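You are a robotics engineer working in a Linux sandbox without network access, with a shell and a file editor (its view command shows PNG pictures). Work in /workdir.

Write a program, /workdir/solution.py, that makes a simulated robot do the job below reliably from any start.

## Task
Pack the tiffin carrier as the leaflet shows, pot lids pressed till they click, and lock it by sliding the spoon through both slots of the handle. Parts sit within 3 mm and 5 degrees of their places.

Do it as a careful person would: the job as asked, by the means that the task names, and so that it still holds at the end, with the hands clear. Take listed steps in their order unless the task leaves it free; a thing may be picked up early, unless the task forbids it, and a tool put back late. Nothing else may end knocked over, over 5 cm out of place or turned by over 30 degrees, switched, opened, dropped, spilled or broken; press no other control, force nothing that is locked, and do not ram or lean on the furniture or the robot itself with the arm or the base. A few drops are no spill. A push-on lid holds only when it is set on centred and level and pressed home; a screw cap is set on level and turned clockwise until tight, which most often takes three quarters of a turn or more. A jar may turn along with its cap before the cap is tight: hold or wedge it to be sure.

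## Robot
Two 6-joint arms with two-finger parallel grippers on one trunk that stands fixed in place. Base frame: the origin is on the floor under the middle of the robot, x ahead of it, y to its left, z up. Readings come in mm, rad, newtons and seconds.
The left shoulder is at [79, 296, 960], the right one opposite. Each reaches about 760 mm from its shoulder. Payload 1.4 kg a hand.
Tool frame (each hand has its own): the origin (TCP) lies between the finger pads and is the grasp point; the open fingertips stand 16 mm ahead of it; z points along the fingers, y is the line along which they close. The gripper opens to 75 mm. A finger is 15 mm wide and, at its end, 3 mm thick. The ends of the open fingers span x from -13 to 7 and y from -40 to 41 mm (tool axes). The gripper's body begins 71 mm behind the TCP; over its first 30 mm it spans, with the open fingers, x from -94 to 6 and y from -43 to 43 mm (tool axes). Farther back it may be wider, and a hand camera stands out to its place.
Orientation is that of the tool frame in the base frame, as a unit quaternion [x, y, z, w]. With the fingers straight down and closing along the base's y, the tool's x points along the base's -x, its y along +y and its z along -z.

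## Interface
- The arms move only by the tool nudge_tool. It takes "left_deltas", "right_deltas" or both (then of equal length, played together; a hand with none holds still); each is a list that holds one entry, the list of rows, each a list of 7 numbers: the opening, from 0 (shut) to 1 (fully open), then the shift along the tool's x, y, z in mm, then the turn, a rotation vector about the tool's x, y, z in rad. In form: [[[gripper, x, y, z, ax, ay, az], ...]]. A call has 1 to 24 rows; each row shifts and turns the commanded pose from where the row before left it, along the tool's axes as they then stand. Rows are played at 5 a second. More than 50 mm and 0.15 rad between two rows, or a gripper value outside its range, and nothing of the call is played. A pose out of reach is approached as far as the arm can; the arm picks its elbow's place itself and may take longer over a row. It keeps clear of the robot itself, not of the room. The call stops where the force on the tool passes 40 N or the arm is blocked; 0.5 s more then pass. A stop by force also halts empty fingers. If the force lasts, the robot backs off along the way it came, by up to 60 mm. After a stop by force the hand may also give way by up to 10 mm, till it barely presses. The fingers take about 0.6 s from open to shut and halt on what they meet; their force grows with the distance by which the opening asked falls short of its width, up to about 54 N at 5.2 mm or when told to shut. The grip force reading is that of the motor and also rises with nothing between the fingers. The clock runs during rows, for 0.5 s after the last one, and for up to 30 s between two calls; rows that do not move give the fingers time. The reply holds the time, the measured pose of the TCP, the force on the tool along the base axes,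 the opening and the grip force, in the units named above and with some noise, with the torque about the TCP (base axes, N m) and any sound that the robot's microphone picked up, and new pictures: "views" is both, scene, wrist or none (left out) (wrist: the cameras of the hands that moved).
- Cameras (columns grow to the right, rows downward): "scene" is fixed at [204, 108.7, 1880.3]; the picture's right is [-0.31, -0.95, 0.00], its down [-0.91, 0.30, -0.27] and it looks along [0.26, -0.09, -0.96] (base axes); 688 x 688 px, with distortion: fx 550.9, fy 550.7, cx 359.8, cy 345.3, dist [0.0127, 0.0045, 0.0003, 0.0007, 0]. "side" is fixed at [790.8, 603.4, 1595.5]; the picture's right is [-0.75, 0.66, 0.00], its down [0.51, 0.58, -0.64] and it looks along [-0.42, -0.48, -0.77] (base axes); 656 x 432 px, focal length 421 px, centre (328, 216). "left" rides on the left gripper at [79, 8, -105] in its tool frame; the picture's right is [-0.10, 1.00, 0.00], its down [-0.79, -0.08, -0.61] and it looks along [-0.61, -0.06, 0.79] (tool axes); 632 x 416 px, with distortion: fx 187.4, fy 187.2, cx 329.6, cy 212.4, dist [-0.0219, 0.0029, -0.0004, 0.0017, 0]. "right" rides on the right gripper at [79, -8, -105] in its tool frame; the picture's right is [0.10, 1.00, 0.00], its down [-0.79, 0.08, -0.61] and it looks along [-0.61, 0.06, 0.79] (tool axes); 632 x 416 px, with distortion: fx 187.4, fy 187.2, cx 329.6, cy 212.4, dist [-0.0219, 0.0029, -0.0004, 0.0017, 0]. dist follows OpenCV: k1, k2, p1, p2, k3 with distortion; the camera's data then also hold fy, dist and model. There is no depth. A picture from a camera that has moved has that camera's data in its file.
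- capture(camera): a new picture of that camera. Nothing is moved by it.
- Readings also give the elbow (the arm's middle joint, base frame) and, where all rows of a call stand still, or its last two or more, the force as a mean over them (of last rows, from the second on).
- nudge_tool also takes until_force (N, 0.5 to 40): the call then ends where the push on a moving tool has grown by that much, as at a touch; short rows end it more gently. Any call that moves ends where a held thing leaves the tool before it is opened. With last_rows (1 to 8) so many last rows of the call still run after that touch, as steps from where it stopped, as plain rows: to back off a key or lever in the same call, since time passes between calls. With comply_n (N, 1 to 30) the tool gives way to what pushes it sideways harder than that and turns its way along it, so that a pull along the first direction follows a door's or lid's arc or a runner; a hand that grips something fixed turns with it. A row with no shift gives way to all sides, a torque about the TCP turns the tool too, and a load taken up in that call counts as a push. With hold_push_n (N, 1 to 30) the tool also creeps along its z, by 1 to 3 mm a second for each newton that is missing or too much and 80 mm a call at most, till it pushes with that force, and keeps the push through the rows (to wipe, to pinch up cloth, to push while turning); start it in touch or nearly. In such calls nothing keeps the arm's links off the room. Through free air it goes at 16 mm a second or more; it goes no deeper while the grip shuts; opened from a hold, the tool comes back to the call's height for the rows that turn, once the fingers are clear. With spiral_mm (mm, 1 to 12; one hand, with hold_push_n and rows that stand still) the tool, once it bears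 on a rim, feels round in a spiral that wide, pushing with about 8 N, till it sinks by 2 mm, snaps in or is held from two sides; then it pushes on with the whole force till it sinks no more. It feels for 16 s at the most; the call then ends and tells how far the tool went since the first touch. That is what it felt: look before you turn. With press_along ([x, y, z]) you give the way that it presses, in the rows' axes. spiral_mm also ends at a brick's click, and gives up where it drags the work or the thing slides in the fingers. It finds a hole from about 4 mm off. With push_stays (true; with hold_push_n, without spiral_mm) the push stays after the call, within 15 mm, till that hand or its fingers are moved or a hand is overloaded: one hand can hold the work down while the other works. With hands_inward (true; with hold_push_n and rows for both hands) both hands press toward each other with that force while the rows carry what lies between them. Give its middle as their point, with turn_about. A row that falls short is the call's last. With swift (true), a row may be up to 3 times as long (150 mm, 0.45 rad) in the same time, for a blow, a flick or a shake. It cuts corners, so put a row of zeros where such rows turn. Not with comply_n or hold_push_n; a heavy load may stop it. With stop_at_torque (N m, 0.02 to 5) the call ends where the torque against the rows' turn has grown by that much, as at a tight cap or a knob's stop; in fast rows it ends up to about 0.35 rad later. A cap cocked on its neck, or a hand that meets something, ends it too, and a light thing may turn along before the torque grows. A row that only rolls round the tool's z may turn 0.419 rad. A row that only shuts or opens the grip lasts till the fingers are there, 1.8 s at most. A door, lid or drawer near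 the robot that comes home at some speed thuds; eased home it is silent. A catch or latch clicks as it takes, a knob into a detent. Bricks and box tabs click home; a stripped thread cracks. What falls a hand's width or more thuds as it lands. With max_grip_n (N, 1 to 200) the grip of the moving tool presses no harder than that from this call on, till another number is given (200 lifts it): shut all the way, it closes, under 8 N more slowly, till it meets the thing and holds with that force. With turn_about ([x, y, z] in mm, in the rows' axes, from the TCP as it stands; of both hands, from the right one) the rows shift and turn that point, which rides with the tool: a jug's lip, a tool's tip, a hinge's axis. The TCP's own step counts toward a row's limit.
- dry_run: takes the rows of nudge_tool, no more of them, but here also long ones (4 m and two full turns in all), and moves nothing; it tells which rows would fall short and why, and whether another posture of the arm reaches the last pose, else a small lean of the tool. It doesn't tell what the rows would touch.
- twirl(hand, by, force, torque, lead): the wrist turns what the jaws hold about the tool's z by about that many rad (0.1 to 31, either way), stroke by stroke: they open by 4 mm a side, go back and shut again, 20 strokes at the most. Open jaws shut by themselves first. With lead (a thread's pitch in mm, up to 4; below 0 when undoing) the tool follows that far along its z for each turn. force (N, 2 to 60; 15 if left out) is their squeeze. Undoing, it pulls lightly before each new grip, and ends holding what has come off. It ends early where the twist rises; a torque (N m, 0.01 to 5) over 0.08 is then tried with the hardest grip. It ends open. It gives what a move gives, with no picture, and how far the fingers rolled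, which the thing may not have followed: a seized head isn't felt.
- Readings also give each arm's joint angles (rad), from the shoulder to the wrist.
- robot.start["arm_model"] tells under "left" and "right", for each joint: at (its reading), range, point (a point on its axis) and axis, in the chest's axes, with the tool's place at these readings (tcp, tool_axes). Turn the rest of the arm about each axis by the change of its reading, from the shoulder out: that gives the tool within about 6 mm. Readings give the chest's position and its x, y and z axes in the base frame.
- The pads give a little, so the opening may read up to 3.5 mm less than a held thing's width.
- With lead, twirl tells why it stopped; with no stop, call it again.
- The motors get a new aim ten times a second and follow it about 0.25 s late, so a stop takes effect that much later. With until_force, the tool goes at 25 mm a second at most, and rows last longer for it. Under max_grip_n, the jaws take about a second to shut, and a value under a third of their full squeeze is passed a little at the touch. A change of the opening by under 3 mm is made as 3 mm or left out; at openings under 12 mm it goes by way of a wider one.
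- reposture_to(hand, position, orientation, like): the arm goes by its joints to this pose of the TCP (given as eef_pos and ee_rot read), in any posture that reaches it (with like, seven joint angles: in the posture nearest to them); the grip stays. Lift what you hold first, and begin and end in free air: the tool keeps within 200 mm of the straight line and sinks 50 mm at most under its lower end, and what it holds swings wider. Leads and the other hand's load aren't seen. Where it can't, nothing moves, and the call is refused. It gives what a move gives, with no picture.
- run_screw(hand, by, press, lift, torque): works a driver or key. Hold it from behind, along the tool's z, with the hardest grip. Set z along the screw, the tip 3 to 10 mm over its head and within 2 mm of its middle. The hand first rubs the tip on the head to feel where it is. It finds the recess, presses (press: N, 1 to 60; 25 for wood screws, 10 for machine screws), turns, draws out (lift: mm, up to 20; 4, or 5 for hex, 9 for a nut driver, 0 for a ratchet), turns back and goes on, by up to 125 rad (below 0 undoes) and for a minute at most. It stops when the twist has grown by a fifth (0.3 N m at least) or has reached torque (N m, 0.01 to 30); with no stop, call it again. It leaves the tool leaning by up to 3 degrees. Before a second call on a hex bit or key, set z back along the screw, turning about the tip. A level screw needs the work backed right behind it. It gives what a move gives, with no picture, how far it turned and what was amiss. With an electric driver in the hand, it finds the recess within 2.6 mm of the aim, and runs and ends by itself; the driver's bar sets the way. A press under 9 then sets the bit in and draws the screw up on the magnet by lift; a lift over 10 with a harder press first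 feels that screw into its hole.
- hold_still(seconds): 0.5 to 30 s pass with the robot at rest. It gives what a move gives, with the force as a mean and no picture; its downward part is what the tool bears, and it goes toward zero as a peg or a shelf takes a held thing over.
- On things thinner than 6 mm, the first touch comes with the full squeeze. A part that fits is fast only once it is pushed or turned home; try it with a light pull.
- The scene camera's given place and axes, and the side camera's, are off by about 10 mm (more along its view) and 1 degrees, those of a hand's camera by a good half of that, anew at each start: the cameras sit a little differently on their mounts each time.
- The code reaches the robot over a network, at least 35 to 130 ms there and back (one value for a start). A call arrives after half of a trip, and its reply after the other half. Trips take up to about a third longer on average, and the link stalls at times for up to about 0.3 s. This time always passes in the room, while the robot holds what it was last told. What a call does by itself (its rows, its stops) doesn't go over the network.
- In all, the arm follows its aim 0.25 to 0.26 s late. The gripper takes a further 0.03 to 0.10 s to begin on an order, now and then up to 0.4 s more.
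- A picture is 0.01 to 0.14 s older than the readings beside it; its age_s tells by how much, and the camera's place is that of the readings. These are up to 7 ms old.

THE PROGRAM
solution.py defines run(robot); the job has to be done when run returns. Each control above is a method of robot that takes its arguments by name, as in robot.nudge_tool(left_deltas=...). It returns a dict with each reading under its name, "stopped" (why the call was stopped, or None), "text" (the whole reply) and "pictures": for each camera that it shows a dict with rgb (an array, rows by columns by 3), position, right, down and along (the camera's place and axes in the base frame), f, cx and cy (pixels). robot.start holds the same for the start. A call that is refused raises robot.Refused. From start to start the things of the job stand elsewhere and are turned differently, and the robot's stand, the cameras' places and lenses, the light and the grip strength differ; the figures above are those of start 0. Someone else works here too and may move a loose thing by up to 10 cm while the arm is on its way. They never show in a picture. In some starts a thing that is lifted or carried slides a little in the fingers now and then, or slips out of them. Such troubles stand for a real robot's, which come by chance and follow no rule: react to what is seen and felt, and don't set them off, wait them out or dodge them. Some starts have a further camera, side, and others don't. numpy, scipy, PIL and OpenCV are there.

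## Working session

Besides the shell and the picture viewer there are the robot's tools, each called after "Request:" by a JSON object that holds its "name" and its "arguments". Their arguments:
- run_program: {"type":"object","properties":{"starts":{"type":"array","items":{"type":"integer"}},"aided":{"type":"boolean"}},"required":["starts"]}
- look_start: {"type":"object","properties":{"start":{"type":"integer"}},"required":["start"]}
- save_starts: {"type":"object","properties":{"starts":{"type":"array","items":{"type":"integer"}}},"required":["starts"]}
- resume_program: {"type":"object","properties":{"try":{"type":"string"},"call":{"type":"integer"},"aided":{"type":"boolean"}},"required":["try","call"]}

Start 0 reads:
time_s: 0.0
left_eef_pos: [320.0, 230.3, 1005.9]
left_ee_rot: [0.002, 1.0, -0.003, 0.0]
left_wrist_force: [-0.8, 0.1, -0.5]
left_ft_torque: [-0.01, 0.01, -0.02]
left_finger_gap: 75.0
left_finger_force: 0.0
left_joint angles: [0.223, 0.155, 0.0, 1.555, 1.431, 1.566, 0.22]
left_elbow: [119.2, 287.1, 1221.1]
right_eef_pos: [292.5, -409.9, 1004.6]
right_ee_rot: [0.001, 1.0, -0.004, -0.003]
right_wrist_force: [0.6, 0.8, -0.5]
right_ft_torque: [0.02, 0.02, 0.0]
right_finger_gap: 75.0
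right_finger_force: 0.0
right_joint angles: [-0.374, 0.101, 0.0, 1.623, 1.419, 1.581, -0.37]
right_elbow: [103.0, -317.0, 1223.0]
chest position: [-0.1, -0.1, 960.1]
chest axes: [[1.0, 0.0, 0.0], [0.0, 1.0, 0.0], [0.0, 0.0, 1.0]]
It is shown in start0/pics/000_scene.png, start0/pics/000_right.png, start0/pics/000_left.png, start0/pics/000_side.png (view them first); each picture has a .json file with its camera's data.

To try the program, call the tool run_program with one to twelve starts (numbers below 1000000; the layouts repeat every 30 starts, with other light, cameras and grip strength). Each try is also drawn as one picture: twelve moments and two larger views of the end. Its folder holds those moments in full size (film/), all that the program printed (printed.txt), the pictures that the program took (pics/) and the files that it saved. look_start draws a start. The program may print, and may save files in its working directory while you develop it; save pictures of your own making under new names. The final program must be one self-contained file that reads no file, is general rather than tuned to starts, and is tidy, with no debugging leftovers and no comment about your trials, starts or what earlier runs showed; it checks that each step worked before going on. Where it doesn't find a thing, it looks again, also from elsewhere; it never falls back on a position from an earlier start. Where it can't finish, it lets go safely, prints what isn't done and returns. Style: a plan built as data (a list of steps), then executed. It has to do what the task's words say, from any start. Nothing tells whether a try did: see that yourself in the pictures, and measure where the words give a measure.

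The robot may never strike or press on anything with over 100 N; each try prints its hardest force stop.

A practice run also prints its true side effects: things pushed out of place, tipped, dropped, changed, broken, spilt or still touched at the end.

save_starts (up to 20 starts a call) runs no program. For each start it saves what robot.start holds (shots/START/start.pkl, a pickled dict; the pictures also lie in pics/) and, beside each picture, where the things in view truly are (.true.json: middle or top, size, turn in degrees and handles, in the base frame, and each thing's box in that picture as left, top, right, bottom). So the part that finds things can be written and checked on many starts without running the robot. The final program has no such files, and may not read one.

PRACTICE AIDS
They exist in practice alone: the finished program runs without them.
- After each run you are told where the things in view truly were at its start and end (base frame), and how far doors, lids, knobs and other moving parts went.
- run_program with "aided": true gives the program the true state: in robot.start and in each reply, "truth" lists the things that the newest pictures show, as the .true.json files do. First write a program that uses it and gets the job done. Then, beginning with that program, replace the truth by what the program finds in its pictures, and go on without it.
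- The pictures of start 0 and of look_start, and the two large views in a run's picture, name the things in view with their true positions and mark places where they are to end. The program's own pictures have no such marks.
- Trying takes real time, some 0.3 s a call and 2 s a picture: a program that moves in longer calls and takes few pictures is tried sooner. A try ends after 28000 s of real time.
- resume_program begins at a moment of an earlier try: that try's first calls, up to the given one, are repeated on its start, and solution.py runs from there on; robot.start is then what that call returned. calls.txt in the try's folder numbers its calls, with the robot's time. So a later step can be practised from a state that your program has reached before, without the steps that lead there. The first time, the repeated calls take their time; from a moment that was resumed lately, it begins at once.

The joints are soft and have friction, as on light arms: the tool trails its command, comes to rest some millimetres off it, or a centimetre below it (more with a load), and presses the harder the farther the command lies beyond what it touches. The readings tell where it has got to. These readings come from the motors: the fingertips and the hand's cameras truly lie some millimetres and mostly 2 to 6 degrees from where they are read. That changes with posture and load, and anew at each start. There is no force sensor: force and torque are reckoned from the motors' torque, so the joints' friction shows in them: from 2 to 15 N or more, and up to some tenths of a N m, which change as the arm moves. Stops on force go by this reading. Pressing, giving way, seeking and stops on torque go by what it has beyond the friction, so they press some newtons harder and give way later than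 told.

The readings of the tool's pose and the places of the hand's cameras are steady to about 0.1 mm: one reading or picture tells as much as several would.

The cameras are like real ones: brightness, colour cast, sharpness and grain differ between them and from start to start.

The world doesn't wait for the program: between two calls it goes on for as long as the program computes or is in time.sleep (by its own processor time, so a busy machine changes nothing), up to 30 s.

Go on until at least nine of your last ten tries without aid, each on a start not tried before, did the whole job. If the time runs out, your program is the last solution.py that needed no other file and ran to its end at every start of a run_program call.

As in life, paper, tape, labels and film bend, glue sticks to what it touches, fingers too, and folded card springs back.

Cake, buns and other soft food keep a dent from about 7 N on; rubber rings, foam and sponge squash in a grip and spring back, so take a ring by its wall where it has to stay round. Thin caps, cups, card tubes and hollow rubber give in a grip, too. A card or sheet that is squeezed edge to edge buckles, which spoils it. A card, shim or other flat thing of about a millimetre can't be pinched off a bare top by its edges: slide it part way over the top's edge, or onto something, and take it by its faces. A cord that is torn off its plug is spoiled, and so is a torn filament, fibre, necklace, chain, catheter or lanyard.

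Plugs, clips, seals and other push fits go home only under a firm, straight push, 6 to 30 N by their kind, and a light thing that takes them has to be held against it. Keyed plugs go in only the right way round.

```bash
cd /workdir; ls -laR . | head -60; cat start0/pics/*.json | head -150; nproc; python3 -c "import cv2, scipy, numpy; print(cv2.__version__, scipy.__version__, numpy.__version__)"
```

```text
.:
total 16
drwxr-xr-x  4 agent agent 4096 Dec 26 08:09 .
drwxr-xr-x 22 root  root  4096 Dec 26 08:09 ..
drwxr-xr-x  2 agent agent 4096 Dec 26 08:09 pics
drwxr-xr-x  3 agent agent 4096 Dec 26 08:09 start0

./pics:
total 8
drwxr-xr-x 2 agent agent 4096 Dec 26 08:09 .
drwxr-xr-x 4 agent agent 4096 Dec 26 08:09 ..

./start0:
total 12
drwxr-xr-x 3 agent agent 4096 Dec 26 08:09 .
drwxr-xr-x 4 agent agent 4096 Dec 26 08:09 ..
drwxr-xr-x 2 agent agent 4096 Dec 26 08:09 pics

./start0/pics:
total 2044
drwxr-xr-x 2 agent agent   4096 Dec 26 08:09 .
drwxr-xr-x 3 agent agent   4096 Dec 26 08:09 ..
-rw-r--r-- 1 agent agent    276 Jan  1  1970 000_left.json
-rw-r--r-- 1 agent agent 418719 Jan  1  1970 000_left.png
-rw-r--r-- 1 agent agent    276 Jan  1  1970 000_right.json
-rw-r--r-- 1 agent agent 403895 Jan  1  1970 000_right.png
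-rw-r--r-- 1 agent agent    271 Jan  1  1970 000_scene.json
-rw-r--r-- 1 agent agent 726493 Jan  1  1970 000_scene.png
-rw-r--r-- 1 agent agent    195 Jan  1  1970 000_side.json
-rw-r--r-- 1 agent agent 511780 Jan  1  1970 000_side.png
{"position": [239.6, 238.1, 1109.4], "right": [0.0996, 0.995, -0.0037], "down": [0.7872, -0.0764, 0.6119], "along": [0.6086, -0.0639, -0.7909], "f": 187.4, "cx": 329.6, "cy": 212.4, "fy": 187.2, "dist": [-0.0219, 0.0029, -0.0004, 0.0017, 0], "model": "radial", "age_s": 0.101}{"position": [213.6, -416.6, 1110.6], "right": [-0.0961, 0.9953, -0.0068], "down": [0.7901, 0.0803, 0.6076], "along": [0.6053, 0.053, -0.7942], "f": 187.4, "cx": 329.6, "cy": 212.4, "fy": 187.2, "dist": [-0.0219, 0.0029, -0.0004, 0.0017, 0], "model": "radial", "age_s": 0.109}{"position": [204.0, 108.7, 1880.3], "right": [-0.3122, -0.95, 0.0], "down": [-0.9141, 0.3004, -0.2723], "along": [0.2587, -0.085, -0.9622], "f": 550.9, "cx": 359.8, "cy": 345.3, "fy": 550.7, "dist": [0.0127, 0.0045, 0.0003, 0.0007, 0], "model": "radial", "age_s": 0.097}{"position": [790.8, 603.4, 1595.5], "right": [-0.7523, 0.6588, 0.0], "down": [0.5069, 0.5789, -0.6387], "along": [-0.4207, -0.4805, -0.7695], "f": 421.3, "cx": 328.0, "cy": 216.0, "age_s": 0.09}2
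4.12.0 1.16.1 2.3.5
```

View /workdir/start0/pics/000_scene.png

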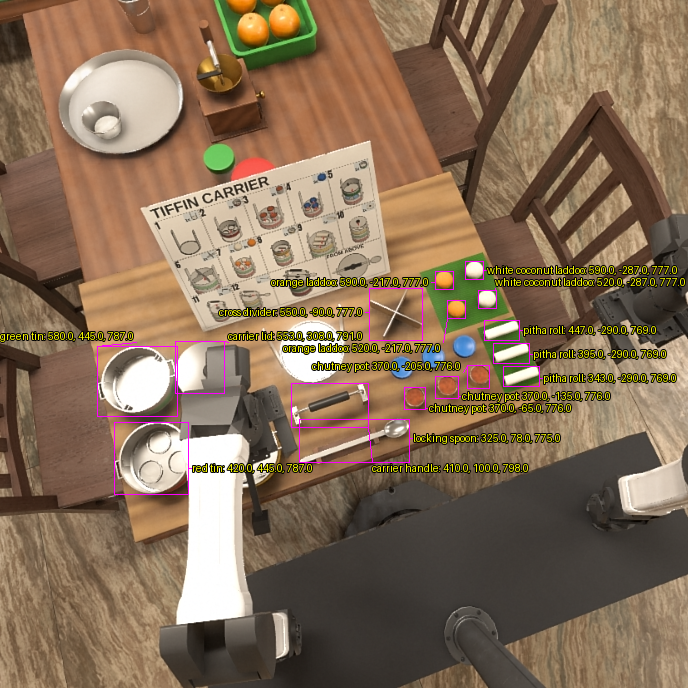

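View /workdir/start0/pics/000_right.png

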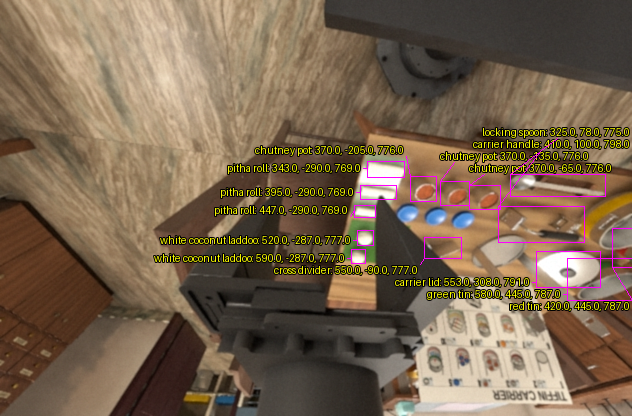

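View /workdir/start0/pics/000_left.png

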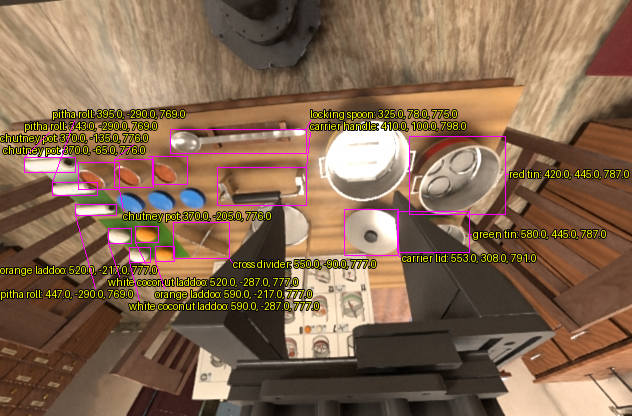

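View /workdir/start0/pics/000_side.png

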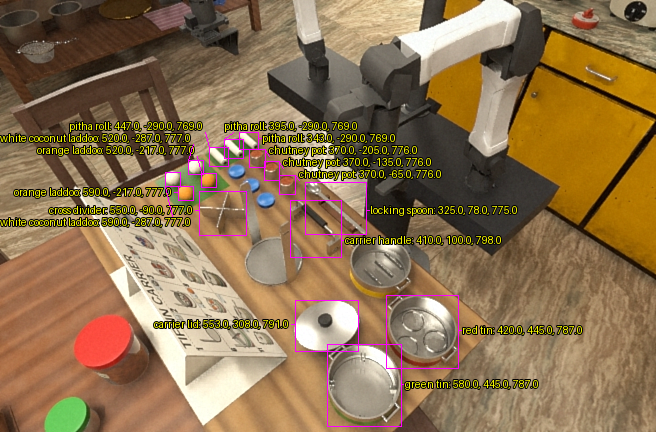

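Request:
{"name": "save_starts", "arguments": {"starts": [0,1,2,3,4,5,6,7,8,9,10,11,12,13,14,15,16,17,18,19]}}

```text
shots/0: start.pkl, pics/000_scene.true.json, pics/000_right.true.json, pics/000_left.true.json, pics/000_side.true.json
shots/1: start.pkl, pics/000_scene.true.json, pics/000_right.true.json, pics/000_left.true.json, pics/000_side.true.json
shots/2: start.pkl, pics/000_scene.true.json, pics/000_right.true.json, pics/000_left.true.json, pics/000_side.true.json
shots/3: start.pkl, pics/000_scene.true.json, pics/000_right.true.json, pics/000_left.true.json, pics/000_side.true.json
shots/4: start.pkl, pics/000_scene.true.json, pics/000_right.true.json, pics/000_left.true.json, pics/000_side.true.json
shots/5: start.pkl, pics/000_scene.true.json, pics/000_right.true.json, pics/000_left.true.json, pics/000_side.true.json
shots/6: start.pkl, pics/000_scene.true.json, pics/000_right.true.json, pics/000_left.true.json, pics/000_side.true.json
shots/7: start.pkl, pics/000_scene.true.json, pics/000_right.true.json, pics/000_left.true.json, pics/000_side.true.json
shots/8: start.pkl, pics/000_scene.true.json, pics/000_right.true.json, pics/000_left.true.json, pics/000_side.true.json
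shots/9: start.pkl, pics/000_scene.true.json, pics/000_right.true.json, pics/000_left.true.json, pics/000_side.true.json
shots/10: start.pkl, pics/000_scene.true.json, pics/000_right.true.json, pics/000_left.true.json, pics/000_side.true.json
shots/11: start.pkl, pics/000_scene.true.json, pics/000_right.true.json, pics/000_left.true.json, pics/000_side.true.json
shots/12: start.pkl, pics/000_scene.true.json, pics/000_right.true.json, pics/000_left.true.json, pics/000_side.true.json
shots/13: start.pkl, pics/000_scene.true.json, pics/000_right.true.json, pics/000_left.true.json, pics/000_side.true.json
shots/14: start.pkl, pics/000_scene.true.json, pics/000_right.true.json, pics/000_left.true.json, pics/000_side.true.json
shots/15: start.pkl, pics/000_scene.true.json, pics/000_right.true.json, pics/000_left.true.json, pics/000_side.true.json
shots/16: start.pkl, pics/000_scene.true.json, pics/000_right.true.json, pics/000_left.true.json, pics/000_side.true.json
shots/17: start.pkl, pics/000_scene.true.json, pics/000_right.true.json, pics/000_left.true.json, pics/000_side.true.json
shots/18: start.pkl, pics/000_scene.true.json, pics/000_right.true.json, pics/000_left.true.json, pics/000_side.true.json
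shots/19: start.pkl, pics/000_scene.true.json, pics/000_right.true.json, pics/000_left.true.json, pics/000_side.true.json
```

Request:
{"name": "save_starts", "arguments": {"starts": [20,21,22,23,24,25,26,27,28,29]}}

```text
shots/20: start.pkl, pics/000_scene.true.json, pics/000_right.true.json, pics/000_left.true.json, pics/000_side.true.json
shots/21: start.pkl, pics/000_scene.true.json, pics/000_right.true.json, pics/000_left.true.json, pics/000_side.true.json
shots/22: start.pkl, pics/000_scene.true.json, pics/000_right.true.json, pics/000_left.true.json, pics/000_side.true.json
shots/23: start.pkl, pics/000_scene.true.json, pics/000_right.true.json, pics/000_left.true.json, pics/000_side.true.json
shots/24: start.pkl, pics/000_scene.true.json, pics/000_right.true.json, pics/000_left.true.json, pics/000_side.true.json
shots/25: start.pkl, pics/000_scene.true.json, pics/000_right.true.json, pics/000_left.true.json, pics/000_side.true.json
shots/26: start.pkl, pics/000_scene.true.json, pics/000_right.true.json, pics/000_left.true.json, pics/000_side.true.json
shots/27: start.pkl, pics/000_scene.true.json, pics/000_right.true.json, pics/000_left.true.json, pics/000_side.true.json
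shots/28: start.pkl, pics/000_scene.true.json, pics/000_right.true.json, pics/000_left.true.json, pics/000_side.true.json
shots/29: start.pkl, pics/000_scene.true.json, pics/000_right.true.json, pics/000_left.true.json, pics/000_side.true.json
```

```bash
cd /workdir; ls shots/0 shots/0/pics; cat shots/0/pics/000_scene.true.json; echo; cat shots/0/pics/000_side.true.json; echo; python3 -c "
import pickle
d=pickle.load(open('shots/0/start.pkl','rb'))
for k,v in d.items():
    if k=='pictures':
        for c,p in v.items(): print(c,{a:(b if a!='rgb' else b.shape) for a,b in p.items()})
    else: print(k,v)
"
```

```text
shots/0:
pics
start.pkl

shots/0/pics:
000_left.json
000_left.png
000_left.true.json
000_right.json
000_right.png
000_right.true.json
000_scene.json
000_scene.png
000_scene.true.json
000_side.json
000_side.png
000_side.true.json
{"time_s": 0.0, "things": [{"name": "red tin", "centre": [420.0, 445.0, 787.0], "size": [152.0, 132.0, 56.0], "yaw": -90.0, "tilt": 0, "foot_top_z": [759.0, 815.0], "box": [114, 422, 188, 494]}, {"name": "chutney pot", "centre": [370.0, -65.0, 776.0], "size": [40.0, 40.0, 35.0], "yaw": 0.0, "tilt": 0, "foot_top_z": [759.0, 794.0], "box": [404, 387, 425, 409]}, {"name": "chutney pot", "centre": [370.0, -135.0, 776.0], "size": [40.0, 40.0, 35.0], "yaw": -90.0, "tilt": 0, "foot_top_z": [759.0, 794.0], "box": [435, 376, 458, 398]}, {"name": "chutney pot", "centre": [370.0, -205.0, 776.0], "size": [40.0, 40.0, 35.0], "yaw": -90.0, "tilt": 0, "foot_top_z": [759.0, 794.0], "box": [467, 365, 489, 388]}, {"name": "pitha roll", "centre": [343.0, -290.0, 769.0], "size": [72.0, 21.0, 20.0], "yaw": -90.0, "tilt": 0, "foot_top_z": [759.0, 779.0], "box": [503, 366, 539, 386]}, {"name": "cross divider", "centre": [550.0, -90.0, 777.0], "size": [87.0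, 87.0, 36.0], "yaw": 0.0, "tilt": 0, "foot_top_z": [759.0, 795.0], "box": [369, 288, 422, 340]}, {"name": "orange laddoo", "centre": [520.0, -217.0, 777.0], "size": [38.0, 38.0, 36.0], "yaw": 0.0, "tilt": 0, "foot_top_z": [759.0, 794.0], "box": [447, 300, 465, 318]}, {"name": "white coconut laddoo", "centre": [520.0, -287.0, 777.0], "size": [38.0, 38.0, 36.0], "yaw": 0.0, "tilt": 0, "foot_top_z": [759.0, 794.0], "box": [478, 290, 496, 308]}, {"name": "green tin", "centre": [580.0, 445.0, 787.0], "size": [152.0, 132.0, 56.0], "yaw": -90.0, "tilt": 0, "foot_top_z": [759.0, 815.0], "box": [97, 346, 177, 416]}, {"name": "orange laddoo", "centre": [590.0, -217.0, 777.0], "size": [38.0, 38.0, 36.0], "yaw": 0.0, "tilt": 0, "foot_top_z": [759.0, 794.0], "box": [435, 271, 453, 289]}, {"name": "pitha roll", "centre": [395.0, -290.0, 769.0], "size": [72.0, 21.0, 20.0], "yaw": -90.0, "tilt": 0, "foot_top_z": [759.0, 779.0], "box": [493, 343, 529, 363]}, {"name": "pitha roll", "centre": [447.0, -290.0, 769.0], "size": [72.0, 21.0, 20.0], "yaw": -90.0, "tilt": 0, "foot_top_z": [759.0, 779.0], "box": [484, 320, 519, 340]}, {"name": "white coconut laddoo", "centre": [590.0, -287.0, 777.0], "size": [38.0, 38.0, 36.0], "yaw": 0.0, "tilt": 0, "foot_top_z": [759.0, 794.0], "box": [465, 261, 483, 279]}, {"name": "carrier lid", "centre": [553.0, 308.0, 791.0], "size": [132.0, 132.0, 25.0], "yaw": 0.0, "tilt": 21, "foot_top_z": [753.0, 830.0], "box": [175, 341, 224, 393]}, {"name": "carrier handle", "centre": [410.0, 100.0, 798.0], "size": [150.0, 35.0, 79.0], "yaw": -90.0, "tilt": 0, "foot_top_z": [759.0, 838.0], "box": [291, 383, 368, 427]}, {"name": "locking spoon", "centre": [325.0, 78.0, 775.0], "size": [226.0, 34.0, 9.0], "yaw": -90.0, "tilt": 0, "foot_top_z": [770.0, 779.0], "box": [299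, 419, 409, 462]}]}
{"time_s": 0.0, "things": [{"name": "red tin", "centre": [420.0, 445.0, 787.0], "size": [152.0, 132.0, 56.0], "yaw": -90.0, "tilt": 0, "foot_top_z": [759.0, 815.0], "box": [386, 295, 458, 368]}, {"name": "chutney pot", "centre": [370.0, -65.0, 776.0], "size": [40.0, 40.0, 35.0], "yaw": 0.0, "tilt": 0, "foot_top_z": [759.0, 794.0], "box": [279, 175, 295, 194]}, {"name": "chutney pot", "centre": [370.0, -135.0, 776.0], "size": [40.0, 40.0, 35.0], "yaw": -90.0, "tilt": 0, "foot_top_z": [759.0, 794.0], "box": [264, 161, 279, 180]}, {"name": "chutney pot", "centre": [370.0, -205.0, 776.0], "size": [40.0, 40.0, 35.0], "yaw": -90.0, "tilt": 0, "foot_top_z": [759.0, 794.0], "box": [249, 149, 265, 167]}, {"name": "pitha roll", "centre": [343.0, -290.0, 769.0], "size": [72.0, 21.0, 20.0], "yaw": -90.0, "tilt": 0, "foot_top_z": [759.0, 779.0], "box": [239, 132, 258, 149]}, {"name": "cross divider", "centre": [550.0, -90.0, 777.0], "size": [87.0, 87.0, 36.0], "yaw": 0.0, "tilt": 0, "foot_top_z": [759.0, 795.0], "box": [199, 191, 246, 235]}, {"name": "orange laddoo", "centre": [520.0, -217.0, 777.0], "size": [38.0, 38.0, 36.0], "yaw": 0.0, "tilt": 0, "foot_top_z": [759.0, 794.0], "box": [201, 173, 216, 187]}, {"name": "white coconut laddoo", "centre": [520.0, -287.0, 777.0], "size": [38.0, 38.0, 36.0], "yaw": 0.0, "tilt": 0, "foot_top_z": [759.0, 794.0], "box": [188, 160, 203, 174]}, {"name": "green tin", "centre": [580.0, 445.0, 787.0], "size": [152.0, 132.0, 56.0], "yaw": -90.0, "tilt": 0, "foot_top_z": [759.0, 815.0], "box": [327, 344, 401, 426]}, {"name": "orange laddoo", "centre": [590.0, -217.0, 777.0], "size": [38.0, 38.0, 36.0], "yaw": 0.0, "tilt": 0, "foot_top_z": [759.0, 794.0], "box": [178, 186, 193, 200]}, {"name": "pitha roll", "centre": [395.0, -290.0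, 769.0], "size": [72.0, 21.0, 20.0], "yaw": -90.0, "tilt": 0, "foot_top_z": [759.0, 779.0], "box": [224, 139, 243, 158]}, {"name": "pitha roll", "centre": [447.0, -290.0, 769.0], "size": [72.0, 21.0, 20.0], "yaw": -90.0, "tilt": 0, "foot_top_z": [759.0, 779.0], "box": [209, 147, 228, 166]}, {"name": "white coconut laddoo", "centre": [590.0, -287.0, 777.0], "size": [38.0, 38.0, 36.0], "yaw": 0.0, "tilt": 0, "foot_top_z": [759.0, 794.0], "box": [165, 172, 180, 186]}, {"name": "carrier lid", "centre": [553.0, 308.0, 791.0], "size": [132.0, 132.0, 25.0], "yaw": 0.0, "tilt": 21, "foot_top_z": [753.0, 830.0], "box": [295, 300, 358, 351]}, {"name": "carrier handle", "centre": [410.0, 100.0, 798.0], "size": [150.0, 35.0, 79.0], "yaw": -90.0, "tilt": 0, "foot_top_z": [759.0, 838.0], "box": [290, 200, 341, 257]}, {"name": "locking spoon", "centre": [325.0, 78.0, 775.0], "size": [226.0, 34.0, 9.0], "yaw": -90.0, "tilt": 0, "foot_top_z": [770.0, 779.0], "box": [305, 182, 366, 234]}]}
stopped None
text time_s: 0.0
left_eef_pos: [320.0, 230.3, 1005.9]
left_ee_rot: [0.002, 1.0, -0.003, 0.0]
left_wrist_force: [-0.8, 0.1, -0.5]
left_ft_torque: [-0.01, 0.01, -0.02]
left_finger_gap: 75.0
left_finger_force: 0.0
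left_joint angles: [0.223, 0.155, 0.0, 1.555, 1.431, 1.566, 0.22]
left_elbow: [119.2, 287.1, 1221.1]
right_eef_pos: [292.5, -409.9, 1004.6]
right_ee_rot: [0.001, 1.0, -0.004, -0.003]
right_wrist_force: [0.6, 0.8, -0.5]
right_ft_torque: [0.02, 0.02, 0.0]
right_finger_gap: 75.0
right_finger_force: 0.0
right_joint angles: [-0.374, 0.101, 0.0, 1.623, 1.419, 1.581, -0.37]
right_elbow: [103.0, -317.0, 1223.0]
chest position: [-0.1, -0.1, 960.1]
chest axes: [[1.0, 0.0, 0.0], [0.0, 1.0, 0.0], [0.0, 0.0, 1.0]]
time_s 0.0
left_eef_pos [320.0, 230.3, 1005.9]
left_ee_rot [0.002, 1.0, -0.003, 0.0]
left_wrist_force [-0.8, 0.1, -0.5]
left_ft_torque [-0.01, 0.01, -0.02]
left_finger_gap 75.0
left_finger_force 0.0
left_joint angles [0.223, 0.155, 0.0, 1.555, 1.431, 1.566, 0.22]
left_elbow [119.2, 287.1, 1221.1]
right_eef_pos [292.5, -409.9, 1004.6]
right_ee_rot [0.001, 1.0, -0.004, -0.003]
right_wrist_force [0.6, 0.8, -0.5]
right_ft_torque [0.02, 0.02, 0.0]
right_finger_gap 75.0
right_finger_force 0.0
right_joint angles [-0.374, 0.101, 0.0, 1.623, 1.419, 1.581, -0.37]
right_elbow [103.0, -317.0, 1223.0]
chest position [-0.1, -0.1, 960.1]
chest axes [[1.0, 0.0, 0.0], [0.0, 1.0, 0.0], [0.0, 0.0, 1.0]]
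scene {'position': array([ 204. ,  108.7, 1880.3]), 'right': array([-0.3122, -0.95  ,  0.    ]), 'down': array([-0.9141,  0.3004, -0.2723]), 'along': array([ 0.2587, -0.085 , -0.9622]), 'f': 550.9, 'cx': 359.8, 'cy': 345.3, 'fy': 550.7, 'dist': array([0.0127, 0.0045, 0.0003, 0.0007, 0.    ]), 'model': 'radial', 'age_s': 0.097, 'rgb': (688, 688, 3)}
right {'position': array([ 213.6, -416.6, 1110.6]), 'right': array([-0.0961,  0.9953, -0.0068]), 'down': array([0.7901, 0.0803, 0.6076]), 'along': array([ 0.6053,  0.053 , -0.7942]), 'f': 187.4, 'cx': 329.6, 'cy': 212.4, 'fy': 187.2, 'dist': array([-0.0219,  0.0029, -0.0004,  0.0017,  0.    ]), 'model': 'radial', 'age_s': 0.109, 'rgb': (416, 632, 3)}
left {'position': array([ 239.6,  238.1, 1109.4]), 'right': array([ 0.0996,  0.995 , -0.0037]), 'down': array([ 0.7872, -0.0764,  0.6119]), 'along': array([ 0.6086, -0.0639, -0.7909]), 'f': 187.4, 'cx': 329.6, 'cy': 212.4, 'fy': 187.2, 'dist': array([-0.0219,  0.0029, -0.0004,  0.0017,  0.    ]), 'model': 'radial', 'age_s': 0.101, 'rgb': (416, 632, 3)}
side {'position': array([ 790.8,  603.4, 1595.5]), 'right': array([-0.7523,  0.6588,  0.    ]), 'down': array([ 0.5069,  0.5789, -0.6387]), 'along': array([-0.4207, -0.4805, -0.7695]), 'f': 421.3, 'cx': 328.0, 'cy': 216.0, 'age_s': 0.09, 'rgb': (432, 656, 3)}
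arm_model {'left': {'at': [0.22323, 0.15499, 0.0, 1.55526, 1.43065, 1.56539, 0.22026], 'range': [[-2.58309, 3.01942], [-1.53589, 2.05949], [0.0, 0.0], [0.03491, 3.05433], [-1.53589, 1.53589], [0.03491, 3.10669], [-2.05949, 2.05949]], 'point': [[60.0, 300.0, -40.9], [79.5, 295.5, 0.0], [79.5, 295.5, 0.0], [119.2, 286.5, 260.8], [364.0, 231.0, 286.2], [402.5, 222.3, 212.2], [364.0, 230.8, 176.9]], 'axis': [[0.0, 0.0, -1.0], [0.2213, 0.9752, 0.0], [0.0, 0.0, 0.0], [0.2213, 0.9752, 0.0], [0.2213, 0.9752, 0.0], [0.9752, -0.2213, 0.0008], [0.0004, 0.0054, 1.0]], 'slides': [False, False, False, False, False, False, False], 'tcp': [320.0, 230.2, 45.9], 'tool_axes': [[-1.0, 0.003, 0.0004], [0.003, 1.0, -0.0054], [-0.0004, -0.0054, -1.0]]}, 'right': {'at': [-0.37298, 0.10105, 0.0, 1.62298, 1.41878, 1.58092, -0.37053], 'range': [[-2.58309, 3.01942], [-1.53589, 2.05949], [0.0, 0.0], [0.03491, 3.05433], [-1.53589, 1.53589], [0.03491, 3.10669], [-2.05949, 2.05949]], 'point': [[60.0, -300.0, -40.9], [78.6, -307.3, 0.0], [78.6, -307.3, 0.0], [103.4, -317.0, 262.7], [337.4, -408.5, 284.6], [374.1, -422.9, 210.5], [337.2, -408.8, 175.3]], 'axis': [[0.0, 0.0, 1.0], [0.3643, 0.9313, 0.0], [0.0, 0.0, 0.0], [0.3643, 0.9313, 0.0], [0.3643, 0.9313, 0.0], [-0.9313, 0.3643, 0.0012], [-0.0048, -0.0091, -0.9999]], 'slides': [False, False, False, False, False, False, False], 'tcp': [292.5, -409.9, 44.5], 'tool_axes': [[-1.0, 0.0024, 0.0048], [0.0024, 1.0, -0.0091], [-0.0048, -0.0091, -0.9999]]}}
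```

```bash
cd /workdir; mkdir -p v; cat > crop.py <<'E'
import sys
from PIL import Image
p=sys.argv[1]; x0,y0,x1,y1=map(int,sys.argv[2:6]); s=float(sys.argv[6]); o=sys.argv[7] if len(sys.argv)>7 else 'v/c.png'
im=Image.open(p).crop((x0,y0,x1,y1)); im=im.resize((int(im.width*s),int(im.height*s)),Image.BICUBIC); im.save(o)
E
python3 crop.py shots/0/pics/000_scene.png 130 130 400 340 5 v/a.png; python3 crop.py shots/0/pics/000_scene.png 80 230 560 550 3 v/b.png; python3 crop.py shots/0/pics/000_side.png 150 110 480 432 3.5 v/c.png
```

```text
(no output)
```

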